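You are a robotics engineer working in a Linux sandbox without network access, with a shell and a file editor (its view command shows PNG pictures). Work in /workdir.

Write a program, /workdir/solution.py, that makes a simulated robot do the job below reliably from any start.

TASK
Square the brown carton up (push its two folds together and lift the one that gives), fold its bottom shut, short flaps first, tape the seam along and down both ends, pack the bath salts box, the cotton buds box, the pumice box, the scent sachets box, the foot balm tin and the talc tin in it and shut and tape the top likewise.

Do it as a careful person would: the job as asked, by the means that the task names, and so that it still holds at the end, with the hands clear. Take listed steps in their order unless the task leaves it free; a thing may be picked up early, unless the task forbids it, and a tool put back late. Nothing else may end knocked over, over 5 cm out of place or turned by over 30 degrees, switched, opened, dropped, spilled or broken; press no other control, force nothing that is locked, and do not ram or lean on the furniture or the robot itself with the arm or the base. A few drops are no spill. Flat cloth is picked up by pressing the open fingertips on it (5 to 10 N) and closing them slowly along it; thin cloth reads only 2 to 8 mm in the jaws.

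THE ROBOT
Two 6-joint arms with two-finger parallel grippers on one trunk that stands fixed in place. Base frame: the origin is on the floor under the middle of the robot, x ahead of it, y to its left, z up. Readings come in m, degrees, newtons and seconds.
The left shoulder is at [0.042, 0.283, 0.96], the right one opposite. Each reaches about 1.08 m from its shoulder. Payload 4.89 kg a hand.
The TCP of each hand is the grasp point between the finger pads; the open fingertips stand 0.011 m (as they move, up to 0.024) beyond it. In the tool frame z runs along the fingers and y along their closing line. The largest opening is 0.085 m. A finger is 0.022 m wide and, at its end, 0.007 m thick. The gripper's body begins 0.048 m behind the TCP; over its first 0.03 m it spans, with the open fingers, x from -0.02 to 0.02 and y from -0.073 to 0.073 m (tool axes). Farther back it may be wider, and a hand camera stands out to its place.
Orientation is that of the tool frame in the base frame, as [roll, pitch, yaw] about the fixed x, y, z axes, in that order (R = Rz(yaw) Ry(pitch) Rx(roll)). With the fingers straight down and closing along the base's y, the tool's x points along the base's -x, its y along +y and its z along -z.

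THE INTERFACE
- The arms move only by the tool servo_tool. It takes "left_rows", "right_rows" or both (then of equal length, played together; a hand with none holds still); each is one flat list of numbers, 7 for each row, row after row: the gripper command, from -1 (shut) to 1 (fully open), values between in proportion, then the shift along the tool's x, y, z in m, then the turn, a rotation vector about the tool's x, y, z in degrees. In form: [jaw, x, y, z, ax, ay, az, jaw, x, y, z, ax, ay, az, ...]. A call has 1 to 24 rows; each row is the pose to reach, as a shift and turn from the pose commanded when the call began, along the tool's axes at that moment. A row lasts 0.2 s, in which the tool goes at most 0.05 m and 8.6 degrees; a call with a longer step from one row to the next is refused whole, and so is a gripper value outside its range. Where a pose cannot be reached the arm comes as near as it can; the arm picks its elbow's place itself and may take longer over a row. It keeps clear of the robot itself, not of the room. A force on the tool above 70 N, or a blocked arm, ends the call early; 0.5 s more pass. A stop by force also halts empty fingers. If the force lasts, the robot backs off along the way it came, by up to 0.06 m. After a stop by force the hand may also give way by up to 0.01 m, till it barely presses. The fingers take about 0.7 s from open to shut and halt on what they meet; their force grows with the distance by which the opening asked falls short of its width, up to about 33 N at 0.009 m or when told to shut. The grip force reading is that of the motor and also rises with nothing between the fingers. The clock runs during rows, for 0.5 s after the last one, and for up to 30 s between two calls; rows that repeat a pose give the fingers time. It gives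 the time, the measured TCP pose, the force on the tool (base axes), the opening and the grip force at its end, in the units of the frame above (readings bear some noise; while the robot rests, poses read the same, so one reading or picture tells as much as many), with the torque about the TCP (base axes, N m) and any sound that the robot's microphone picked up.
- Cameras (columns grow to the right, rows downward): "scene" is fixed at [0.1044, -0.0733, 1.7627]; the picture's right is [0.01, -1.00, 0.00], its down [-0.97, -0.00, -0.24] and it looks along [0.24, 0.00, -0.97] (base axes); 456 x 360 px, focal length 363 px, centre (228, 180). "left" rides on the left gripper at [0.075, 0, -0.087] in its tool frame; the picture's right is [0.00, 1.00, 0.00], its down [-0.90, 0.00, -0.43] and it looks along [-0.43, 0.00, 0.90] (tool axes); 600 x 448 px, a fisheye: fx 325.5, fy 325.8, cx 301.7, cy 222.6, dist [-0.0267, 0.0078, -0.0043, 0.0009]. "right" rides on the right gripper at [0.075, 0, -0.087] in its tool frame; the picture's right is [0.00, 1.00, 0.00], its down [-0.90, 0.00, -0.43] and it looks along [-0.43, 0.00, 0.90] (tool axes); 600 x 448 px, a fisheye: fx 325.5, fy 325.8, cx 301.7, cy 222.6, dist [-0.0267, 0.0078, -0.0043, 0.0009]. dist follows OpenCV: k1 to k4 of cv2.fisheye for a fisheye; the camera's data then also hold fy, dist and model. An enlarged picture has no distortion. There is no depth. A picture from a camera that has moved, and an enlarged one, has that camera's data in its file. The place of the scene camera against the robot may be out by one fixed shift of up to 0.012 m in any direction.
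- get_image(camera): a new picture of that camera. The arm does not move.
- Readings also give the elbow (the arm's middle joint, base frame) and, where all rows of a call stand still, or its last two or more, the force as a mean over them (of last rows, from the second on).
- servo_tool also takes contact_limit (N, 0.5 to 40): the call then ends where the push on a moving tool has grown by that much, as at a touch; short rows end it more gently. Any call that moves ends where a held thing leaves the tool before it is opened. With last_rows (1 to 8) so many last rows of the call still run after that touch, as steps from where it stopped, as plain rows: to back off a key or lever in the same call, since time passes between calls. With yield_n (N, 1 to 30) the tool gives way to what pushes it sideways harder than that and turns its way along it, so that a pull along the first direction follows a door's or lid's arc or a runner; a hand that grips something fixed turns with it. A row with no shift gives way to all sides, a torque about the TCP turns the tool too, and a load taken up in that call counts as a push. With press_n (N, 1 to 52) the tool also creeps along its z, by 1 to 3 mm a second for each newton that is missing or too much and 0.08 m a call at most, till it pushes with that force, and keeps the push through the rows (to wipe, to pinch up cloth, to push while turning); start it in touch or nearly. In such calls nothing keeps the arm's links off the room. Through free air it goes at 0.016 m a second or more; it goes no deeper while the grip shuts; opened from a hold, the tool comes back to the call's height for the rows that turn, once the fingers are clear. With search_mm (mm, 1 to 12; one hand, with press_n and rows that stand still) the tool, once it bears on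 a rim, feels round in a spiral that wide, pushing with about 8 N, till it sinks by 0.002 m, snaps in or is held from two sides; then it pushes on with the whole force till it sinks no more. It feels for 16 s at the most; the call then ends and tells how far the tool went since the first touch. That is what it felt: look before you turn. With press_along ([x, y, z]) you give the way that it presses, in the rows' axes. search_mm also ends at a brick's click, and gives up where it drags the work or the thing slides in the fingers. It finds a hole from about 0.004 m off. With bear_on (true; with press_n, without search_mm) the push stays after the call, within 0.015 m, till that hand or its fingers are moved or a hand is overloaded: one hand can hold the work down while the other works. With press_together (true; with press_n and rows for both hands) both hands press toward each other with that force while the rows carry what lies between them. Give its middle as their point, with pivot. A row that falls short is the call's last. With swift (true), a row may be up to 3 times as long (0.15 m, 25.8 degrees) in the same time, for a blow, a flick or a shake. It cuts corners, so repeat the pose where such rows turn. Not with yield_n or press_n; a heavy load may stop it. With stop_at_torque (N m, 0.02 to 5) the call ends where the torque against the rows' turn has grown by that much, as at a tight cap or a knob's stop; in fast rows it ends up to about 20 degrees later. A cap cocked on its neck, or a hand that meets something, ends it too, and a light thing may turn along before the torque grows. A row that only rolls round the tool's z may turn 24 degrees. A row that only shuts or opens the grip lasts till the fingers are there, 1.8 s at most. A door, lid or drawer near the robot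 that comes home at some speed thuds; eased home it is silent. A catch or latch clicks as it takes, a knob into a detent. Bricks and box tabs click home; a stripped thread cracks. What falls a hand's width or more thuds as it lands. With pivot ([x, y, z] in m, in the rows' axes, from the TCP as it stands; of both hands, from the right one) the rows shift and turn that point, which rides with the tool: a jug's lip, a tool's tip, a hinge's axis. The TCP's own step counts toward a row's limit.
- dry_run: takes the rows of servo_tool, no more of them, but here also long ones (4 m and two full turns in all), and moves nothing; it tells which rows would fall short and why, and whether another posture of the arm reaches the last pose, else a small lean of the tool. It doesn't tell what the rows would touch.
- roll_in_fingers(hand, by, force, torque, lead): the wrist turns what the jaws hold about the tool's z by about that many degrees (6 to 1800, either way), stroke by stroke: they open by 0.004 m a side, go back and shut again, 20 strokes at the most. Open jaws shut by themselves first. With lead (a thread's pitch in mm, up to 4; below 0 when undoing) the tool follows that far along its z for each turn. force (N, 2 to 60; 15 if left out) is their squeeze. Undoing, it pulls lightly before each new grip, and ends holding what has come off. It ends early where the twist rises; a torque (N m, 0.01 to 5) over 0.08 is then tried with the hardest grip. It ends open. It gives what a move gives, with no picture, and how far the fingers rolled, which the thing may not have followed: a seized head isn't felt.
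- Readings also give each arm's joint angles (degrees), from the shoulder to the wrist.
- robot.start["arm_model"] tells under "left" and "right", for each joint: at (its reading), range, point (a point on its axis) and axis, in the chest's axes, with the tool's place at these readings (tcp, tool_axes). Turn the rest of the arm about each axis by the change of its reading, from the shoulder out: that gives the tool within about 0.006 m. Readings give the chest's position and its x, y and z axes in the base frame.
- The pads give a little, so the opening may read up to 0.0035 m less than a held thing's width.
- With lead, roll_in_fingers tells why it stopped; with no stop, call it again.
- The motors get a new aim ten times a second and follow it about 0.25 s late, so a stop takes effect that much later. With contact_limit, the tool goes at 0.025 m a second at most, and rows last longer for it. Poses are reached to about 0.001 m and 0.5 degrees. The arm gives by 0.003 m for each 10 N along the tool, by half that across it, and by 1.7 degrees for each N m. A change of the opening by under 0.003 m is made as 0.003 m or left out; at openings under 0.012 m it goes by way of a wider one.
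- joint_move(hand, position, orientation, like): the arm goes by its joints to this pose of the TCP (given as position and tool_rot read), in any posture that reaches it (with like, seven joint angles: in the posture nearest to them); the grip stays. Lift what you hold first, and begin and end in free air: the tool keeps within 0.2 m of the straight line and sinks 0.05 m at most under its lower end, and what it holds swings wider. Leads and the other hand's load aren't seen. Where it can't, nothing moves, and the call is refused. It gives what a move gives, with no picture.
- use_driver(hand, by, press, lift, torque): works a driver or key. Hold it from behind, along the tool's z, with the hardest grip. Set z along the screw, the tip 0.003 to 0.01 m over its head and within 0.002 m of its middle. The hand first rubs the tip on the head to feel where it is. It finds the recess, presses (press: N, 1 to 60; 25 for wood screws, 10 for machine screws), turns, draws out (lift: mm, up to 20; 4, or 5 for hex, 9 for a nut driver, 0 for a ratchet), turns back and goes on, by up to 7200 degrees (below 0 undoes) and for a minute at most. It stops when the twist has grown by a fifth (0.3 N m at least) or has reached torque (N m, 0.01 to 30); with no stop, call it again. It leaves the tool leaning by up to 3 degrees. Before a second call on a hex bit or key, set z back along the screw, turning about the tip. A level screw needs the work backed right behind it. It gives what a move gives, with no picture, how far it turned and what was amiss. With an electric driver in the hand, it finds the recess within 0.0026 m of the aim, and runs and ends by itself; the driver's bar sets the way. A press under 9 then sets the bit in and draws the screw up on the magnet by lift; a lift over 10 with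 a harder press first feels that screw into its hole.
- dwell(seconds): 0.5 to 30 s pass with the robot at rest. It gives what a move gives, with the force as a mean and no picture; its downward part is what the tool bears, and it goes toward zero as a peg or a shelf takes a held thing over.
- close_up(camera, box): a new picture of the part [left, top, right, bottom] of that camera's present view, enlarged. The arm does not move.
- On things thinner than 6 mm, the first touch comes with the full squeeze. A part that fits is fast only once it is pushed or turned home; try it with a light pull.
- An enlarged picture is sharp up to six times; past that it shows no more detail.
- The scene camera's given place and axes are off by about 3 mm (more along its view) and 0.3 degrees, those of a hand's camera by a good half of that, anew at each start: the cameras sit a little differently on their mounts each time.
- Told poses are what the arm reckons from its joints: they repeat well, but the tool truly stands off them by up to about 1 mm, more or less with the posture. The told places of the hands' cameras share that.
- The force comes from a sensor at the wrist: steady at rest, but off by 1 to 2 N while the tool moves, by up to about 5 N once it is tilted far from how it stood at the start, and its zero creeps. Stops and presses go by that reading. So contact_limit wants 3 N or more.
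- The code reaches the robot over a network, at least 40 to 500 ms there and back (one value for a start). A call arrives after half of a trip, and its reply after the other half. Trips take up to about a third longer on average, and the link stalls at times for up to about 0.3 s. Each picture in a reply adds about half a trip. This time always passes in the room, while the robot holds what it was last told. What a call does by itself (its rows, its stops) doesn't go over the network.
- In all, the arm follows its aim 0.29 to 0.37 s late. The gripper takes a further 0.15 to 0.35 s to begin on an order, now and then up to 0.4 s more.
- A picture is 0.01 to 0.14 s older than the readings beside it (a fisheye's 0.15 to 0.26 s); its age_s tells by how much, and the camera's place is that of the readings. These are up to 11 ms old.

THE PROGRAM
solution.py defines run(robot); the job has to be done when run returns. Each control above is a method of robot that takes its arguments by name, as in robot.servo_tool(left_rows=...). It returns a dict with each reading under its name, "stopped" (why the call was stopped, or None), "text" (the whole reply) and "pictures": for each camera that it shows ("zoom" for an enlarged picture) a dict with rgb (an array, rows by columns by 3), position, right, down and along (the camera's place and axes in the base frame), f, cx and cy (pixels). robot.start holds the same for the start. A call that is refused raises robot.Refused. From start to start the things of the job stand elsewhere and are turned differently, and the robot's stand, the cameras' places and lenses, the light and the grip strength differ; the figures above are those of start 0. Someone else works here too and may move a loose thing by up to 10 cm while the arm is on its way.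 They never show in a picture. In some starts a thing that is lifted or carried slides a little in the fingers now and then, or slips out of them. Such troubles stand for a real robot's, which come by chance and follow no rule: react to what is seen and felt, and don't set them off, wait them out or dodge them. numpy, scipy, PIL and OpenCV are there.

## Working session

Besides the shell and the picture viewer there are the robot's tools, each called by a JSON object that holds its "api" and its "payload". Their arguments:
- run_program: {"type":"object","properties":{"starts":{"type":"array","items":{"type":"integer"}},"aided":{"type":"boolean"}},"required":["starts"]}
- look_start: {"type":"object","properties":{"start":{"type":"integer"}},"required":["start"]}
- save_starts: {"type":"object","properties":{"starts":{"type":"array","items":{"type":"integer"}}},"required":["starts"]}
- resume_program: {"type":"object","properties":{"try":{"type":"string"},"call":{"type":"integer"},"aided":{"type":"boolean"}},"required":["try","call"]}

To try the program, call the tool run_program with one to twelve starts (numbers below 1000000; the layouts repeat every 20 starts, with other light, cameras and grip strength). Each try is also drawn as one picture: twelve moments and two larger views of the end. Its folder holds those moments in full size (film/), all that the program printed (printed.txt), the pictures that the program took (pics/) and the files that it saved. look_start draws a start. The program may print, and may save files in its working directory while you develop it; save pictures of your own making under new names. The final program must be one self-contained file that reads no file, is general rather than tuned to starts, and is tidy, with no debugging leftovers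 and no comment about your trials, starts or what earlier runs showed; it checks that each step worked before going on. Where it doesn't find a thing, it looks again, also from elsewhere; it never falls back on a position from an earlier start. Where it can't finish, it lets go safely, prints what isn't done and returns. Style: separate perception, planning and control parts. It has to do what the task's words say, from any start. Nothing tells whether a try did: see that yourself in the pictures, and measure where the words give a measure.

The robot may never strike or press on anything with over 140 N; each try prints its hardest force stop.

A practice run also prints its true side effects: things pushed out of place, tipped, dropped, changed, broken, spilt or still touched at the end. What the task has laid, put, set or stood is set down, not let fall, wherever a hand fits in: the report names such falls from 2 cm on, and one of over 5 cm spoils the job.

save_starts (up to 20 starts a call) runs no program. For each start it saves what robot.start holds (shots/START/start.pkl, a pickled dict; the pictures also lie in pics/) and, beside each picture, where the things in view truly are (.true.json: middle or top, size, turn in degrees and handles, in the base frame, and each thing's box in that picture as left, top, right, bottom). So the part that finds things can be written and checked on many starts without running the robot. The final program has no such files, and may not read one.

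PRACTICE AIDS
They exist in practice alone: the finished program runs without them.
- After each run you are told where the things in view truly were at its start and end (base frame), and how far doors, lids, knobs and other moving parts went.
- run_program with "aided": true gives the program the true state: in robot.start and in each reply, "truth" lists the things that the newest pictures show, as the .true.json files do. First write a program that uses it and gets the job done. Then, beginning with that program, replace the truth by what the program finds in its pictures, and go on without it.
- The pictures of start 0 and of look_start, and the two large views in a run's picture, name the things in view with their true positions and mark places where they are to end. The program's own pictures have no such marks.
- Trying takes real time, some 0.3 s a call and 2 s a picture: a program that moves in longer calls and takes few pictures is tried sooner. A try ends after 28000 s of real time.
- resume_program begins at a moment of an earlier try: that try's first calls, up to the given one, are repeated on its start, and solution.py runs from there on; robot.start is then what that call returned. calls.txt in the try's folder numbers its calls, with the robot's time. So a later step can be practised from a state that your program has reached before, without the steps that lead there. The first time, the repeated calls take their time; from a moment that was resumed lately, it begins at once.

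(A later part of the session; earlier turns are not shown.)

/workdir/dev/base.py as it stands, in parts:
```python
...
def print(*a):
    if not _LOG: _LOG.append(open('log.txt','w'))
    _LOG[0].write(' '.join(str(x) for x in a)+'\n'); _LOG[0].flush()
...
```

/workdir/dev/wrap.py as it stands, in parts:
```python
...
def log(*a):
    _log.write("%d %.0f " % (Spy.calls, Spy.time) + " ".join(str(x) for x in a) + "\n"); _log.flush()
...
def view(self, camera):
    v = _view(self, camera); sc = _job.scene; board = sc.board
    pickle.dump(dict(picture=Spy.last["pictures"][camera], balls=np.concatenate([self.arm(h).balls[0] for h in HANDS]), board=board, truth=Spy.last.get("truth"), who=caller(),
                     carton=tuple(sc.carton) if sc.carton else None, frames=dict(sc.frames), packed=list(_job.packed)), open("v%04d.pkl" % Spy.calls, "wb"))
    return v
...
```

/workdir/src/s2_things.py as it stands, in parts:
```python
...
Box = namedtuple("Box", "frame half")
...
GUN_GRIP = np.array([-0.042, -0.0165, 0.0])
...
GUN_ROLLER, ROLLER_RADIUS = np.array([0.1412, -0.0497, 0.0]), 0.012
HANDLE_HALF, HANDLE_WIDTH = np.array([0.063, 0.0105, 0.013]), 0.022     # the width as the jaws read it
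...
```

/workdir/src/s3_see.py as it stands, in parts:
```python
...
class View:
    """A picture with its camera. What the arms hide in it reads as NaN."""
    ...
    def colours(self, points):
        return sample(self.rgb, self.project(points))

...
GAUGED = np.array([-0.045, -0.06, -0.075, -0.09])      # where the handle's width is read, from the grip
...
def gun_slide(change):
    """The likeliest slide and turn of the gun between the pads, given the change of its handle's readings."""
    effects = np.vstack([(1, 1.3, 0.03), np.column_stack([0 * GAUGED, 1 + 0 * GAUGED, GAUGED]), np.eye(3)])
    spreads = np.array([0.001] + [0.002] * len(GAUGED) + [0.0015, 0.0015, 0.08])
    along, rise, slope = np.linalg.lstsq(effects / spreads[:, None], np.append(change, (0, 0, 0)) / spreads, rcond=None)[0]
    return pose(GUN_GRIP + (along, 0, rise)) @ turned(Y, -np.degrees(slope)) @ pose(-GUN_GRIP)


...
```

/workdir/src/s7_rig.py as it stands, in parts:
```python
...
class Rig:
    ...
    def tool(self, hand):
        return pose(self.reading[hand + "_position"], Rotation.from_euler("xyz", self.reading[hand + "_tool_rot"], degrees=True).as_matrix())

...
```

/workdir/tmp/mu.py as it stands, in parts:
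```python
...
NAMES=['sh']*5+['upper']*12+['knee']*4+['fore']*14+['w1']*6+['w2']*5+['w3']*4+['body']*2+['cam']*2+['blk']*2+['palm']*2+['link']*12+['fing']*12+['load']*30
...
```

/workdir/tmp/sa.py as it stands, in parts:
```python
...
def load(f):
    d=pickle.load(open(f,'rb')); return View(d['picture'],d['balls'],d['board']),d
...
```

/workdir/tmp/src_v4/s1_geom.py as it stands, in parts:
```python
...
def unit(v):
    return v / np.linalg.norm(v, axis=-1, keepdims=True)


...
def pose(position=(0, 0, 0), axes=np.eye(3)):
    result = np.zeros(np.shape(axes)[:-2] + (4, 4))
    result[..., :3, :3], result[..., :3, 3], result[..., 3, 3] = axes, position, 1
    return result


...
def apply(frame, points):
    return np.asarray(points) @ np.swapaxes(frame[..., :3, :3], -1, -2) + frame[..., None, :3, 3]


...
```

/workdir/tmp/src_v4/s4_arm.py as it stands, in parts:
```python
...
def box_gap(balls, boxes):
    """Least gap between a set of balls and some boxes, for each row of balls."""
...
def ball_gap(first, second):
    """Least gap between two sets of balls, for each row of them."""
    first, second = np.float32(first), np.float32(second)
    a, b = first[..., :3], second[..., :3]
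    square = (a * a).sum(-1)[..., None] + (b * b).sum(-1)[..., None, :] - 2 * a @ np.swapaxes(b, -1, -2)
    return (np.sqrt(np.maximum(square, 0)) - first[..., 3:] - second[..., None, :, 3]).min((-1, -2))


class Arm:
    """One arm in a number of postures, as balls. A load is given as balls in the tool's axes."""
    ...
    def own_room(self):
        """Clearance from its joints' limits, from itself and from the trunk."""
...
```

```bash
cd /workdir && cat >> tmp/mu2.py <<'E'
    G={}
    for i in range(len(l.balls[0])): G[NAMES[i]]=min(G.get(NAMES[i],(9,'')),(round(D[i].min()*1e3) if D[i].min()<9 else 9,NAMES[D[i].argmin()])) if NAMES[i] in G else (round(D[i].min()*1e3),NAMES[D[i].argmin()])
    print('     ',{k:v for k,v in G.items() if v[0]<110})
    p=e['picture']; R=np.column_stack([p[a] for a in ('right','down','along')]); Rc=np.column_stack([[0,1,0],[-0.9,0,-0.43],[-0.43,0,0.9]])
    Rt=Rotation.from_matrix(R@np.linalg.inv(Rc)).as_matrix(); tool=pose(np.array(p['position'])-Rt@[0.075,0,-0.087],Rt)
    print('      gunbox',box_gap(r.balls,[Box(tool@grip,np.array([0.153,0.065,0.029]))])*1e3,'tcp',ball_gap(np.array([[[*tool[:3,3],0]]]),r.balls)*1e3,'centre',ball_gap(np.array([[[*(tool@grip)[:3,3],0]]]),r.balls)*1e3)
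E
python3 tmp/mu2.py | cut -c1-260
```

```text
3 411 dz -6 plan err r 2 l 3 {'w2-upper': 47, 'w2-knee': 51, 'w1-upper': 55, 'w1-knee': 59} (np.int64(41), np.int64(15))
      {'fore': (99, 'knee'), 'w1': (55, 'upper'), 'w2': (47, 'upper'), 'cam': (92, 'upper'), 'load': (77, 'fore')}
      gunbox [47.2] tcp [153.7] centre [192.7]
29 123 dz -4 plan err r 4 l 2 {'load-knee': 20, 'cam-knee': 21, 'load-fore': 28, 'cam-upper': 31} (np.int64(82), np.int64(18))
      {'w1': (83, 'knee'), 'w2': (79, 'knee'), 'w3': (93, 'knee'), 'body': (85, 'knee'), 'cam': (21, 'knee'), 'palm': (102, 'knee'), 'link': (106, 'fore'), 'fing': (92, 'fore'), 'load': (20, 'knee')}
      gunbox [5.5] tcp [115.7] centre [155.7]
35 393 dz -7 plan err r 2 l 2 {'w2-upper': 7, 'w1-upper': 19, 'w1-fore': 37, 'w2-knee': 45} (np.int64(41), np.int64(14))
      {'fore': (48, 'fore'), 'w1': (19, 'upper'), 'w2': (7, 'upper'), 'w3': (76, 'upper'), 'cam': (101, 'fore'), 'link': (107, 'fore'), 'load': (108, 'fore')}
      gunbox [68.8] tcp [163.6] centre [198.1]
35 433 dz -6 plan err r 2 l 3 {'w2-upper': 4, 'w1-upper': 15, 'w2-knee': 48, 'w1-fore': 53} (np.int64(41), np.int64(13))
      {'fore': (65, 'fore'), 'w1': (15, 'upper'), 'w2': (4, 'upper'), 'w3': (71, 'upper'), 'cam': (105, 'fore'), 'load': (99, 'fore')}
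      gunbox [63.8] tcp [160.5] centre [196.2]
37 371 dz -7 plan err r 4 l 2 {'w2-upper': 23, 'w1-upper': 33, 'w2-knee': 49, 'w1-knee': 58} (np.int64(41), np.int64(14))
      {'fore': (86, 'knee'), 'w1': (33, 'upper'), 'w2': (23, 'upper'), 'w3': (98, 'upper'), 'load': (101, 'fore')}
      gunbox [66.6] tcp [166.6] centre [203.]
38 394 dz -6 plan err r 3 l 3 {'w2-upper': 28, 'w1-upper': 37, 'w2-knee': 53, 'w1-knee': 62} (np.int64(41), np.int64(14))
      {'fore': (93, 'fore'), 'w1': (37, 'upper'), 'w2': (28, 'upper'), 'w3': (97, 'upper'), 'cam': (96, 'upper'), 'load': (88, 'fore')}
      gunbox [56.] tcp [158.7] centre [196.2]
38 435 dz -7 plan err r 2 l 2 {'w2-upper': 28, 'w1-upper': 37, 'w2-knee': 52, 'w1-knee': 62} (np.int64(41), np.int64(14))
      {'fore': (92, 'knee'), 'w1': (37, 'upper'), 'w2': (28, 'upper'), 'w3': (97, 'upper'), 'cam': (95, 'upper'), 'load': (88, 'fore')}
      gunbox [57.3] tcp [160.] centre [197.7]
```

```bash
cd /workdir && cat >> tmp/mu2.py <<'E'
    b=r.balls[0][:,:3]; up=unit(b[16]-b[5]); inw=unit(b[4]-b[0]); Fr=pose(b[0],np.column_stack([up,inw,np.cross(up,inw)]))
    for i in (41,40,52,82): print('       ',NAMES[i],apply(np.linalg.inv(Fr),l.balls[0][[i],:3])[0]*1e3,end='')
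    print()
E
python3 tmp/mu2.py | grep -v "gunbox\|{'" | cut -c1-260
```

```text
        w2 [ 358.4  231.8 -122.3]        w1 [ 357.   229.5 -134. ]        cam [ 339.1   79.8 -160.2]        load [ 372.6  -16.  -164.6]
        w2 [457.8 320.6 -73. ]        w1 [457.5 319.6 -85. ]        cam [ 424.6  169.1 -102.4]        load [447.2  70.2 -97.5]
        w2 [ 316.7  143.  -113.4]        w1 [ 313.7  140.4 -124.8]        cam [ 309.7   -3.9 -164.4]        load [ 351.   -94.9 -182.8]
        w2 [ 307.9  156.  -108.3]        w1 [ 304.9  153.9 -119.8]        cam [ 305.4   12.5 -167.6]        load [ 349.4  -75.9 -191.6]
        w2 [ 327.   187.4 -120.8]        w1 [ 324.8  184.9 -132.3]        cam [ 307.9   35.6 -158.1]        load [ 342.4  -59.7 -165.5]
        w2 [ 324.8  207.9 -115.8]        w1 [ 321.9  205.5 -127.3]        cam [ 304.4   60.  -155.8]        load [ 336.   -36.  -166.7]
        w2 [ 325.2  207.4 -115.9]        w1 [ 322.4  204.9 -127.4]        cam [ 304.9   58.6 -153.8]        load [ 336.9  -37.4 -163. ]
```

```bash
cd /workdir && cat > tmp/gg5.py <<'E'
import sys,pickle,numpy as np,cv2,glob
exec(open('src/s1_geom.py').read()+open('src/s2_things.py').read()+open('src/s3_see.py').read())
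np.set_printoptions(precision=1,suppress=True,linewidth=200)
D=[d for d in pickle.load(open('tmp/gg.pkl','rb'))[1:] if 'confirm' not in d[5] and abs(d[3][0])<0.03]
V=[View(d[1]) for d in D]
top=GUN_GRIP+HANDLE_HALF[2]*Z
def end(view,gun,inside,half=0.007,q=50,p=6,w=16):
    steps=np.arange(0.008,0.040,0.00005); lines=top+steps[:,None]*X+np.linspace(-half,half,15)[:,None,None]*Y
    s=inside(*np.moveaxis(view.colours(apply(gun,lines)),-1,0)); drop=np.nan_to_num(s[:,:-w]-s[:,w:])
    drop=np.percentile(drop,q,0) if q else np.maximum(drop,0).mean(0)
    return np.average(steps[w//2:-w//2],weights=np.maximum(drop,1e-3)**p)
T=[]
for f,p,gun,c,h,who,lean in D:
    k=(c[2]-h[2])/0.0935; T.append((c[0],c[2]-0.026*k,k,lean))
T=np.array(T); take=np.array(['take' in d[5] for d in D])
L=np.log
for n,fn in dict(old=lambda r,g,b:(b-g)/(r+20),lg=lambda r,g,b:-L(g+6),mix=lambda r,g,b:0.6*L(b+6)+0.4*L(r+6)-L(g+6),mix2=lambda r,g,b:0.6*L(b+6)+0.25*L(r+6)-L(g+6),mix3=lambda r,g,b:0.5*L(b+4)+0.4*L(r+4)-L(g+4),gb=lambda r,g,b:0.8*L(b+6)-L(g+6)).items():
  for q,w in ((50,16),(0,16),(75,16),(0,24)):
    E=np.array([end(v,d[2],fn,q=q,w=w) for v,d in zip(V,D)])
    A=np.column_stack([np.ones(len(E)),T[:,0],T[:,1],T[:,3]/1000]); wt=np.ones(len(E))
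    for _ in range(6): co=np.linalg.lstsq(A*wt[:,None],E*wt,rcond=None)[0]; r=(E-A@co)*1e3; wt=1/(1+(r/2)**2)
    print(n,q,w,np.round(co*[1e3,1,1,1],2).tolist(),'std %.1f mad %.1f max %.1f n>4 %d'%(r.std(),np.median(abs(r)),abs(r).max(),(abs(r)>4).sum()),len(r))
E
python3 tmp/gg5.py
```

```text
old 50 16 [22.41, 0.33, 1.1, 0.47] std 2.7 mad 0.8 max 15.9 n>4 8 149
old 0 16 [22.24, 0.37, 1.08, 0.48] std 2.4 mad 0.7 max 15.5 n>4 5 149
old 75 16 [22.38, 0.35, 1.06, 0.48] std 2.3 mad 0.7 max 16.1 n>4 6 149
old 0 24 [22.24, 0.36, 1.08, 0.48] std 2.5 mad 0.7 max 15.5 n>4 6 149
lg 50 16 [23.11, 0.52, 1.68, 0.24] std 3.6 mad 1.4 max 15.4 n>4 30 149
lg 0 16 [22.73, 0.6, 1.57, 0.3] std 3.1 mad 1.1 max 14.7 n>4 26 149
lg 75 16 [22.79, 0.6, 1.62, 0.25] std 3.1 mad 1.2 max 16.0 n>4 27 149
lg 0 24 [22.79, 0.6, 1.61, 0.28] std 3.3 mad 1.2 max 14.5 n>4 28 149
mix 50 16 [22.46, 0.35, 1.24, 0.45] std 2.7 mad 0.8 max 15.5 n>4 5 149
mix 0 16 [22.37, 0.38, 1.24, 0.45] std 2.6 mad 0.8 max 15.4 n>4 5 149
mix 75 16 [22.44, 0.35, 1.21, 0.45] std 2.5 mad 0.8 max 15.4 n>4 5 149
mix 0 24 [22.37, 0.37, 1.24, 0.45] std 2.6 mad 0.8 max 15.4 n>4 5 149
mix2 50 16 [22.65, 0.32, 1.26, 0.43] std 2.8 mad 0.9 max 15.6 n>4 7 149
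mix2 0 16 [22.47, 0.37, 1.25, 0.44] std 2.5 mad 0.8 max 15.2 n>4 5 149
mix2 75 16 [22.54, 0.35, 1.21, 0.44] std 2.5 mad 0.8 max 15.5 n>4 5 149
mix2 0 24 [22.49, 0.37, 1.24, 0.45] std 2.6 mad 0.8 max 15.2 n>4 5 149
mix3 50 16 [22.67, 0.32, 1.29, 0.42] std 2.7 mad 0.9 max 15.3 n>4 5 149
mix3 0 16 [22.46, 0.39, 1.31, 0.42] std 2.5 mad 0.8 max 15.1 n>4 5 149
mix3 75 16 [22.52, 0.36, 1.26, 0.42] std 2.5 mad 0.8 max 15.4 n>4 5 149
mix3 0 24 [22.47, 0.39, 1.3, 0.42] std 2.6 mad 0.8 max 15.2 n>4 5 149
gb 50 16 [22.5, 0.33, 1.25, 0.44] std 2.7 mad 0.9 max 15.6 n>4 5 149
gb 0 16 [22.4, 0.35, 1.21, 0.45] std 2.5 mad 0.7 max 15.2 n>4 5 149
gb 75 16 [22.48, 0.32, 1.2, 0.44] std 2.5 mad 0.8 max 15.1 n>4 6 149
gb 0 24 [22.41, 0.34, 1.21, 0.45] std 2.6 mad 0.8 max 15.2 n>4 5 149
```

```bash
cd /workdir && sed -i 's/T.append((c\[0\],c\[2\]-0.026\*k,k,lean))/T.append((h[0]+0.0895,c[2]-0.026*k,k,lean))/' tmp/gg5.py && sed -i 's/for q,w in ((50,16),(0,16),(75,16),(0,24))/for q,w in ((50,16),(0,16))/' tmp/gg5.py && cat >> tmp/gg5.py <<'E'
for i in np.argsort(-abs(r))[:8]: print(D[i][0],D[i][5][-30:],r[i].round(1),E[i].round(4)*1e3,T[i]*[1e3,1e3,57,1],D[i][3]*1e3,D[i][4]*1e3)
print(np.array([[E[i]*1e3,T[i,0]*1e3,D[i][3][0]*1e3,T[i,1]*1e3,T[i,3]] for i in np.flatnonzero(take)]).T)
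E
python3 tmp/gg5.py
```

```text
old 50 16 [23.7, 0.33, 1.1, 0.48] std 2.7 mad 0.8 max 16.0 n>4 8 149
old 0 16 [23.69, 0.37, 1.08, 0.49] std 2.4 mad 0.7 max 15.6 n>4 5 149
lg 50 16 [25.1, 0.51, 1.68, 0.25] std 3.5 mad 1.3 max 15.6 n>4 30 149
lg 0 16 [25.04, 0.6, 1.56, 0.3] std 3.1 mad 1.1 max 14.9 n>4 26 149
mix 50 16 [23.84, 0.36, 1.26, 0.45] std 2.7 mad 0.8 max 15.7 n>4 5 149
mix 0 16 [23.87, 0.39, 1.25, 0.46] std 2.6 mad 0.8 max 15.5 n>4 5 149
mix2 50 16 [23.92, 0.33, 1.27, 0.44] std 2.8 mad 0.9 max 15.7 n>4 8 149
mix2 0 16 [23.97, 0.39, 1.26, 0.45] std 2.5 mad 0.8 max 15.4 n>4 5 149
mix3 50 16 [23.95, 0.34, 1.29, 0.42] std 2.7 mad 0.9 max 15.4 n>4 5 149
mix3 0 16 [24.01, 0.41, 1.32, 0.42] std 2.5 mad 0.8 max 15.3 n>4 5 149
gb 50 16 [23.8, 0.34, 1.27, 0.45] std 2.7 mad 0.9 max 15.7 n>4 6 149
gb 0 16 [23.79, 0.36, 1.21, 0.46] std 2.5 mad 0.8 max 15.3 n>4 5 149
runs/044_start3/v0475.pkl ay_strip/gun_as_held/gauge_gun 15.3 37.5 [-4.5 -0.   1.6  0. ] [-0.2  0.9  0.7] [-94.  -14.9  -1.9]
runs/044_start37/v0146.pkl ay_strip/gun_as_held/gauge_gun 13.4 36.8 [-3.4  0.6  1.9  0. ] [-0.2 -0.3  1.5] [-92.9 -16.6  -1.6]
runs/044_start35/v0166.pkl ay_strip/gun_as_held/gauge_gun 11.9 35.2 [-5.5  1.3  5.   0. ] [-1.6 -0.7  3.5] [-95.  -16.4  -4.7]
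runs/044_start28/v0149.pkl ay_strip/gun_as_held/gauge_gun 11.2 34.0 [-6.8  1.2  0.8  0. ] [-2.7  1.   1.6] [-96.3 -15.5   0.2]
runs/044_start3/v0165.pkl ay_strip/gun_as_held/gauge_gun 8.1 31.099999999999998 [-3.5  0.4  1.4  0. ] [0.8 0.5 1. ] [-93.  -15.1  -1.3]
runs/043_start2/v0195.pkl ay_strip/gun_as_held/gauge_gun 3.7 28.7 [ 3.9 -0.2 -3.4  0. ] [ 8.1 -0.5 -1.8] [-85.6 -16.6   3.8]
runs/043_start7/v0230.pkl ay_strip/gun_as_held/gauge_gun -3.5 26.599999999999998 [-2.3  0.6 -0.4 14. ] [ 1.6 -0.1  0.4] [-91.8 -17.3   1. ]
runs/044_start33/v0407.pkl ay_strip/gun_as_held/gauge_gun -3.5 20.6 [-1.2  0.6  1.2  0. ] [3.  1.6 1.2] [-90.7 -14.6  -0.8]
[[23.4 23.7 23.1 24.  24.9 25.4 24.7 24.  23.6 23.6 23.1 24.  25.6 25.7 24.9 25.3 25.  23.  23.8 23.5 23.  23.3 23.7 25.1 25.2 24.1 25.6 31.1 30.3 30.9 23.6 24.  22.6 24.6 23.8 23.3 23.4 25.3 24.1
  26.3 26.1 23.9 23.2 23.2 24.2 24.2 23.1 25.5 23.6 24.5 25.1 23.8 23.1 23.8 32.2]
 [-1.8 -0.7 -1.9 -3.  -2.5 -2.1 -2.6 -2.8 -3.1 -1.4 -2.2 -4.5 -4.  -3.1 -1.   0.  -1.3 -3.3 -1.3 -1.4 -1.3 -1.7 -1.6  1.4 -3.4 -3.9 -4.  -3.  -3.3 -3.1 -4.8  4.1 -7.1  1.  -2.7 -3.  -3.1  2.   0.5
   1.2  1.7 -1.9 -1.7 -2.7 -2.1 -1.9 -2.9 -2.2 -2.4 -2.2 -6.6 -6.9 -7.8 -6.5 -2.5]
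 [ 2.1  2.4  2.   1.   1.5  1.8  1.1  0.8  0.6  2.6  2.2 -0.8 -0.4  0.4  2.8  3.8  3.4  0.6  2.4  1.5  2.3  2.4  2.5  5.2  0.2 -0.3  0.5  0.9  1.2  1.4 -1.   8.  -3.3  3.9  2.3  0.7  1.6  5.9  5.2
   5.   5.5  2.   2.3  1.   1.6  1.7  0.6  1.6  1.5  1.6 -2.6 -2.9 -4.  -2.7  0.7]
 [ 0.5  0.3  0.4  0.8  1.   1.3  0.9  0.4  0.6  0.7  0.5  0.4  1.   1.   0.1  0.3  0.2  1.   0.5  0.7  0.2  0.2  0.4  1.1  0.6  0.4  0.7  0.7  0.5  0.5  0.4  1.1  0.8  0.5  0.6  1.1  0.4  1.   0.6
   0.7  0.7  0.6 -0.2  0.   0.8  0.7 -0.   1.   0.5  0.9  1.4  1.   1.2  0.6  0.9]
 [ 0.   0.   0.   0.   0.   0.   0.   0.   0.   0.   0.   0.   0.   0.   0.   0.   0.   0.   0.   0.   0.   0.   0.   0.   0.   0.   0.  14.  14.  14.   0.   0.   0.   0.   0.   0.   0.   0.   0.
   0.   0.   0.   0.   0.   0.   0.   0.   0.   0.   0.   0.   0.   0.   0.  14. ]]
```

```bash
cd /workdir && cat > tmp/gg6.py <<'E'
exec(open('tmp/gg5.py').read().split("def end(")[0])
L=np.log
def gauge(view,gun,near,sig,wf):
    def border(start, across, along, first, last, inside, prior=None):
        steps=np.arange(first,last,0.00005); lines=start+steps[:,None]*across+np.linspace(-0.007,0.007,15)[:,None,None]*along
        s=inside(*np.moveaxis(view.colours(apply(gun,lines)),-1,0)); drop=np.nan_to_num(s[:,:-16]-s[:,16:]); steps=steps[8:-8]
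        drop=np.maximum(drop,0).mean(0)
        if prior: drop=drop/(1+((steps-prior)/sig)**2)
        return np.average(steps,weights=np.maximum(drop,1e-3)**6)
    end=border(top,X,Y,0.008,0.040,lambda r,g,b:0.8*L(b+6)-L(g+6),near)
    widths=[sum(border(top+x*X,side,X,0.006,0.016,wf) for side in (Y,-Y)) for x in GAUGED]
    return np.append(end,np.log(widths)*(apply(np.linalg.inv(gun),[view.origin])[0,2]-0.008))
for sig in (0.004,0.007):
 for n,wf in dict(old=lambda r,g,b:np.maximum(r-1.15*g,0),sq=lambda r,g,b:np.sqrt(np.maximum(r-1.15*g,0)+4),sat=lambda r,g,b:np.minimum(np.maximum(r-1.15*g,0),30),rg=lambda r,g,b:np.clip(L(r+10)-L(g+10),0.1,0.7),rg2=lambda r,g,b:np.clip(L(r+10)-L(g+10),0.05,0.4)).items():
  R=[]
  for (f,p,gun,c,h,who,lean),v in zip(D,V):
    k=(c[2]-h[2])/0.0935; t=np.array([c[0],c[2]+k*0.141,c[2]-0.042*k])
    if 'take' in who: g0,t0,r0=gauge(v,gun,None,sig,wf),t,f[:-10]; continue
    if 'g0' not in globals() or f[:-10]!=r0: continue
    g=gauge(v,gun,g0[0],sig,wf); S=gun_slide(g-g0); a,b=apply(S,[GUN_ROLLER,GUN_GRIP])-[GUN_ROLLER,GUN_GRIP]; e=np.array([b[0],a[2],b[2]])
    R.append(np.append(e-(t-t0),t-t0)*1e3)
  R=np.array(R); print(sig,n,len(R),R.mean(0),R.std(0),abs(R).max(0))
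E
python3 tmp/gg6.py
```

```text
0.004 old 94 [-0.8  0.7 -0.   0.4 -0.4 -0.7] [1.5 3.3 1.  1.7 6.5 1. ] [ 5.1  9.4  2.4  6.3 21.   5.8]
0.004 sq 94 [-0.9  1.6 -0.1  0.4 -0.4 -0.7] [1.5 3.5 1.  1.7 6.5 1. ] [ 5.1 10.3  2.5  6.3 21.   5.8]
0.004 sat 94 [-0.8  2.8 -0.3  0.4 -0.4 -0.7] [1.5 3.6 1.1 1.7 6.5 1. ] [ 5.1 10.8  2.5  6.3 21.   5.8]
0.004 rg 94 [-0.8  4.  -0.5  0.4 -0.4 -0.7] [1.5 3.6 1.1 1.7 6.5 1. ] [ 5.2 13.2  2.8  6.3 21.   5.8]
0.004 rg2 94 [-0.9  4.1 -0.5  0.4 -0.4 -0.7] [1.5 4.1 1.  1.7 6.5 1. ] [ 5.1 15.8  2.6  6.3 21.   5.8]
0.007 old 94 [-0.9  0.6 -0.1  0.4 -0.4 -0.7] [1.5 3.3 1.  1.7 6.5 1. ] [ 5.1  9.6  2.5  6.3 21.   5.8]
0.007 sq 94 [-0.9  1.5 -0.2  0.4 -0.4 -0.7] [1.5 3.5 1.  1.7 6.5 1. ] [ 5.1 10.4  2.5  6.3 21.   5.8]
0.007 sat 94 [-0.8  2.7 -0.4  0.4 -0.4 -0.7] [1.5 3.6 1.1 1.7 6.5 1. ] [ 5.1 10.9  2.5  6.3 21.   5.8]
0.007 rg 94 [-0.8  4.  -0.6  0.4 -0.4 -0.7] [1.5 3.6 1.1 1.7 6.5 1. ] [ 5.2 13.3  2.8  6.3 21.   5.8]
0.007 rg2 94 [-0.9  4.  -0.5  0.4 -0.4 -0.7] [1.5 4.2 1.  1.7 6.5 1. ] [ 5.1 16.1  2.6  6.3 21.   5.8]
```

```bash
cd /workdir && cp -r src tmp/src_v5 && cat tmp/ed.py && cat tmp/fake.py fk.sh && python3 - <<'E'
exec(open('src/s1_geom.py').read()+open('src/s2_things.py').read()+open('src/s4_arm.py').read())
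np.set_printoptions(precision=2,suppress=True,linewidth=200)
for q in ([-15.0,-12,95,83,90,-15],[-30.0,-15,80,65,90,-30],[-35,-20,85,65,90,-35],[-25,-25,80,55,90,-25]):
    a=Arm('left',np.array([q],float),0.085); print(q,a.tools[0,:3,3],a.tools[0,:3,2],a.balls[0,:,:3].min(0),a.balls[0,:,:3].max(0),a.own_room())
E
```

```text
def sub(p,a,b,n=1):
    s=open(p).read(); assert s.count(a)>=1,(p,a); open(p,'w').write(s.replace(a,b) if n==0 else s.replace(a,b,n))
def cut(p,a,b,new):
    s=open(p).read(); i=s.index(a); j=s.index(b,i); open(p,'w').write(s[:i]+new+s[j:])
S1,S2,S3,S4,S5,S6,S7,S8=['/workdir/src/'+f for f in 's1_geom.py s2_things.py s3_see.py s4_arm.py s5_moves.py s6_plan.py s7_rig.py s8_job.py'.split()]
"""Kinematics-only dry run of the job's planning with perfect perception."""
exec(open('tmp/pt.py').read())
import sys,traceback
BF=json.load(open('tmp/bf.json'))
def layout(k):
    T=L[str(k)]; B=np.array(BF[str(k)]['board']); fr={FLAT:np.array(BF[str(k)]['flat'])}
    if k in (6,10): B=placed(0.672,0.099,BOARD_Z,-45)
    fr[GUN]=placed(*T['red tape gun']['centre'],T['red tape gun']['yaw']) if 'red tape gun' in T else B@placed(0.002,0.327,0.029,-2)
    for n in GOODS: fr[n]=placed(*T[n]['centre'][:2],T[n]['foot_top_z'][0],T[n]['yaw'])
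    return B,fr
class Fake:
    class Refused(Exception): pass
    def __init__(s,k):
        s.start=pickle.load(open(f'shots/{k}/start.pkl','rb')); s.t=0; s.calls=0
        s.q={h:np.delete(s.start[h+'_joint angles'],2) for h in HANDS}; s.T={h:pose(s.start[h+'_position'],Rotation.from_euler('xyz',s.start[h+'_tool_rot'],degrees=True).as_matrix()) for h in HANDS}; s.o=dict.fromkeys(HANDS,0.085); s.worst=1
    def servo_tool(s,**kw):
        rows={h:np.reshape(kw[h+'_rows'],(-1,7)) for h in HANDS if h+'_rows' in kw}; s.calls+=1
        for h,R in rows.items():
            assert len(R)<=24; T0=s.T[h]
            for r in R:
                T=T0@pose(r[1:4],Rotation.from_rotvec(r[4:],degrees=True).as_matrix()); d,a=apart(s.T[h],T); assert d<0.05 and a<8.6,(d,a); assert -1<=r[0]<=1
                c=[inverse(h,T,b) for b in(1,-1)]; q=min(c,key=lambda q:np.nan_to_num(np.abs(q-s.q[h]).max(),nan=999))
                if not np.abs(q-s.q[h]).max()<40: print('   JUMP',h,s.q[h],q)
                if np.isfinite(q).all(): s.q[h]=q
                s.T[h]=T; s.o[h]=(r[0]+1)*0.0425
        s.t+=0.2*len(R)+0.8
        r=dict(stopped=None,text='')
        for h in HANDS:
            r.update({h+'_position':s.T[h][:3,3],h+'_tool_rot':Rotation.from_matrix(s.T[h][:3,:3]).as_euler('xyz',degrees=True),h+'_joint angles':np.insert(s.q[h],2,0),h+'_opening':max(s.o[h],HANDLE_WIDTH if h=='left' else 0),h+'_ft_force':[0,0,0]})
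        return r
def dry(k,verbose=True):
    B,fr=layout(k); fake=Fake(k); job=Job(fake); sc=job.scene; rig=job.rig; T0=time.time()
    def say(*a):
        if verbose: print('  %5.0f %4.0f'%(fake.t,time.time()-T0),*a,flush=True)
    rig.view=lambda *a:None
    def survey():
        rig.play([{hand: moved(key, max(0.0, 1.12 - key.tool[2, 3]) * Z) for hand, key in rig.aim.items()}]); rig.travel(dict.fromkeys(HANDS,PARKED),sc.boxes()); sc.board=B; sc.frames[FLAT]=fr[FLAT]
        ends,used={hand: apply(B,[0.27*SIDE[hand]*Y])[0] for hand in HANDS},[]; sc.look(ends,0.42,used); sc.look(ends,0.42,used); sc.frames.update(fr); sc.places=dict(fr)
    sc.survey=survey
    sc.locate=lambda n:sc.look(dict.fromkeys(HANDS if n==FLAT else ['left' if n==GUN else 'right'],sc.frames[n][:3,3]),0.4,[])
    sc.confirm=lambda *a:True; sc.confirm_carton=sc.near=lambda *a:None
    def lc(): sc.look(dict.fromkeys(HANDS,sc.carton.frame()[:3,3]),0.42,[]); sc.doubts=[]; return []
    sc.locate_carton=lc; sc.view=lambda c:None
    job.squeeze=lambda f:15; rig.gauge_gun=lambda g:np.zeros(5); rig.holds=lambda h:True; globals()['tape_seen']=lambda *a:[1]
    Roller.press=lambda s,places,push:s.go(places,push)
    play=rig.play
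    def fplay(rows,step=ROW_SHIFT,rest=0,touch=None):
        play(rows,step,rest,touch); return touch==4
    rig.play=fplay
    rig.force=lambda h,c=[0]:np.zeros(3)
    carry=job.carry
    def fcarry(end,style):
        f=np.linalg.inv(B)@end.frame(); say('carry roll',end.roll,'to %.0f %.0f %.0f'%(f[0,3]*1e3,f[1,3]*1e3,yaw_of(f)),np.int32(list(style.values())).tolist(),'room %.0f'%(1e3*clearance([pose()],[carry_option(sc.carton,end,style)],sc.boxes(CARTON))[0,0])); carry(end,style)
    job.carry=fcarry
    drag=job.drag
    def fdrag(s): say('drag',s); drag(s)
    job.drag=fdrag
    po=job.pick_option
    def fpo(frame,options,own=None,without=()):
        o,r=choose(frame,options,sc.boxes(CARTON,*without),own); say(sys._getframe(1).f_code.co_name,'room %.0f'%(r*1e3),options.index(o) if len(options)==1 else [i for i,x in enumerate(options) if x is o],o.bends); return po(frame,options,own,without)
    job.pick_option=fpo
    global plan_packing
    pp=plan_packing
    def fpp(name,*a):
        r=pp(name,*a); sys._getframe(2).f_code.co_name=='take_good' and say('pack',name,list(r[0].bends),'room %.0f'%(r[2]*1e3),'lean %.0f'%np.degrees(np.arcsin(-r[0].style.tool[0,2]))); return r
    plan_packing=fpp
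    gc=job.get_clear
    def fgc(): say('SETBACK',traceback.format_exc().splitlines()[-1],[f.name for f in traceback.extract_tb(sys.exc_info()[2])][1:]); gc()
    job.get_clear=fgc
    job.run(); plan_packing=pp
    print(k,'sim %.0f s, %d calls, cpu %.0f s; gun lean %.0f'%(fake.t,fake.calls,time.time()-T0,np.degrees(np.arccos(abs(job.gun_grip[2,2])))),flush=True)
if __name__=='__main__':
    for k in sys.argv[1:]: print('start',k); dry(int(k))
#!/bin/bash
export OMP_NUM_THREADS=1 OPENBLAS_NUM_THREADS=1
timeout 570 python3 tmp/fake.py $1 > tmp/f1.txt 2>&1 &  timeout 570 python3 tmp/fake.py $2 > tmp/f2.txt 2>&1; wait
cat tmp/f1.txt tmp/f2.txt | grep -v "room 2[0-9]\|room 1[0-9]\|^  File\|^    [a-z~^]\| drag \[" | cut -c1-170 | head -${3:-100}
[-15.0, -12, 95, 83, 90, -15] [0.48 0.39 1.18] [ 0. -0. -1.] [-0.02  0.26  0.96] [0.52 0.51 1.44] [0.1]
[-30.0, -15, 80, 65, 90, -30] [0.43 0.48 1.29] [ 0. -0. -1.] [-0.02  0.24  0.96] [0.47 0.55 1.56] [0.1]
[-35, -20, 85, 65, 90, -35] [0.39 0.49 1.28] [ 0. -0. -1.] [-0.05  0.22  0.96] [0.43 0.55 1.55] [0.1]
[-25, -25, 80, 55, 90, -25] [0.34 0.4  1.33] [ 0. -0. -1.] [-0.09  0.21  0.96] [0.38 0.49 1.59] [0.1]
```

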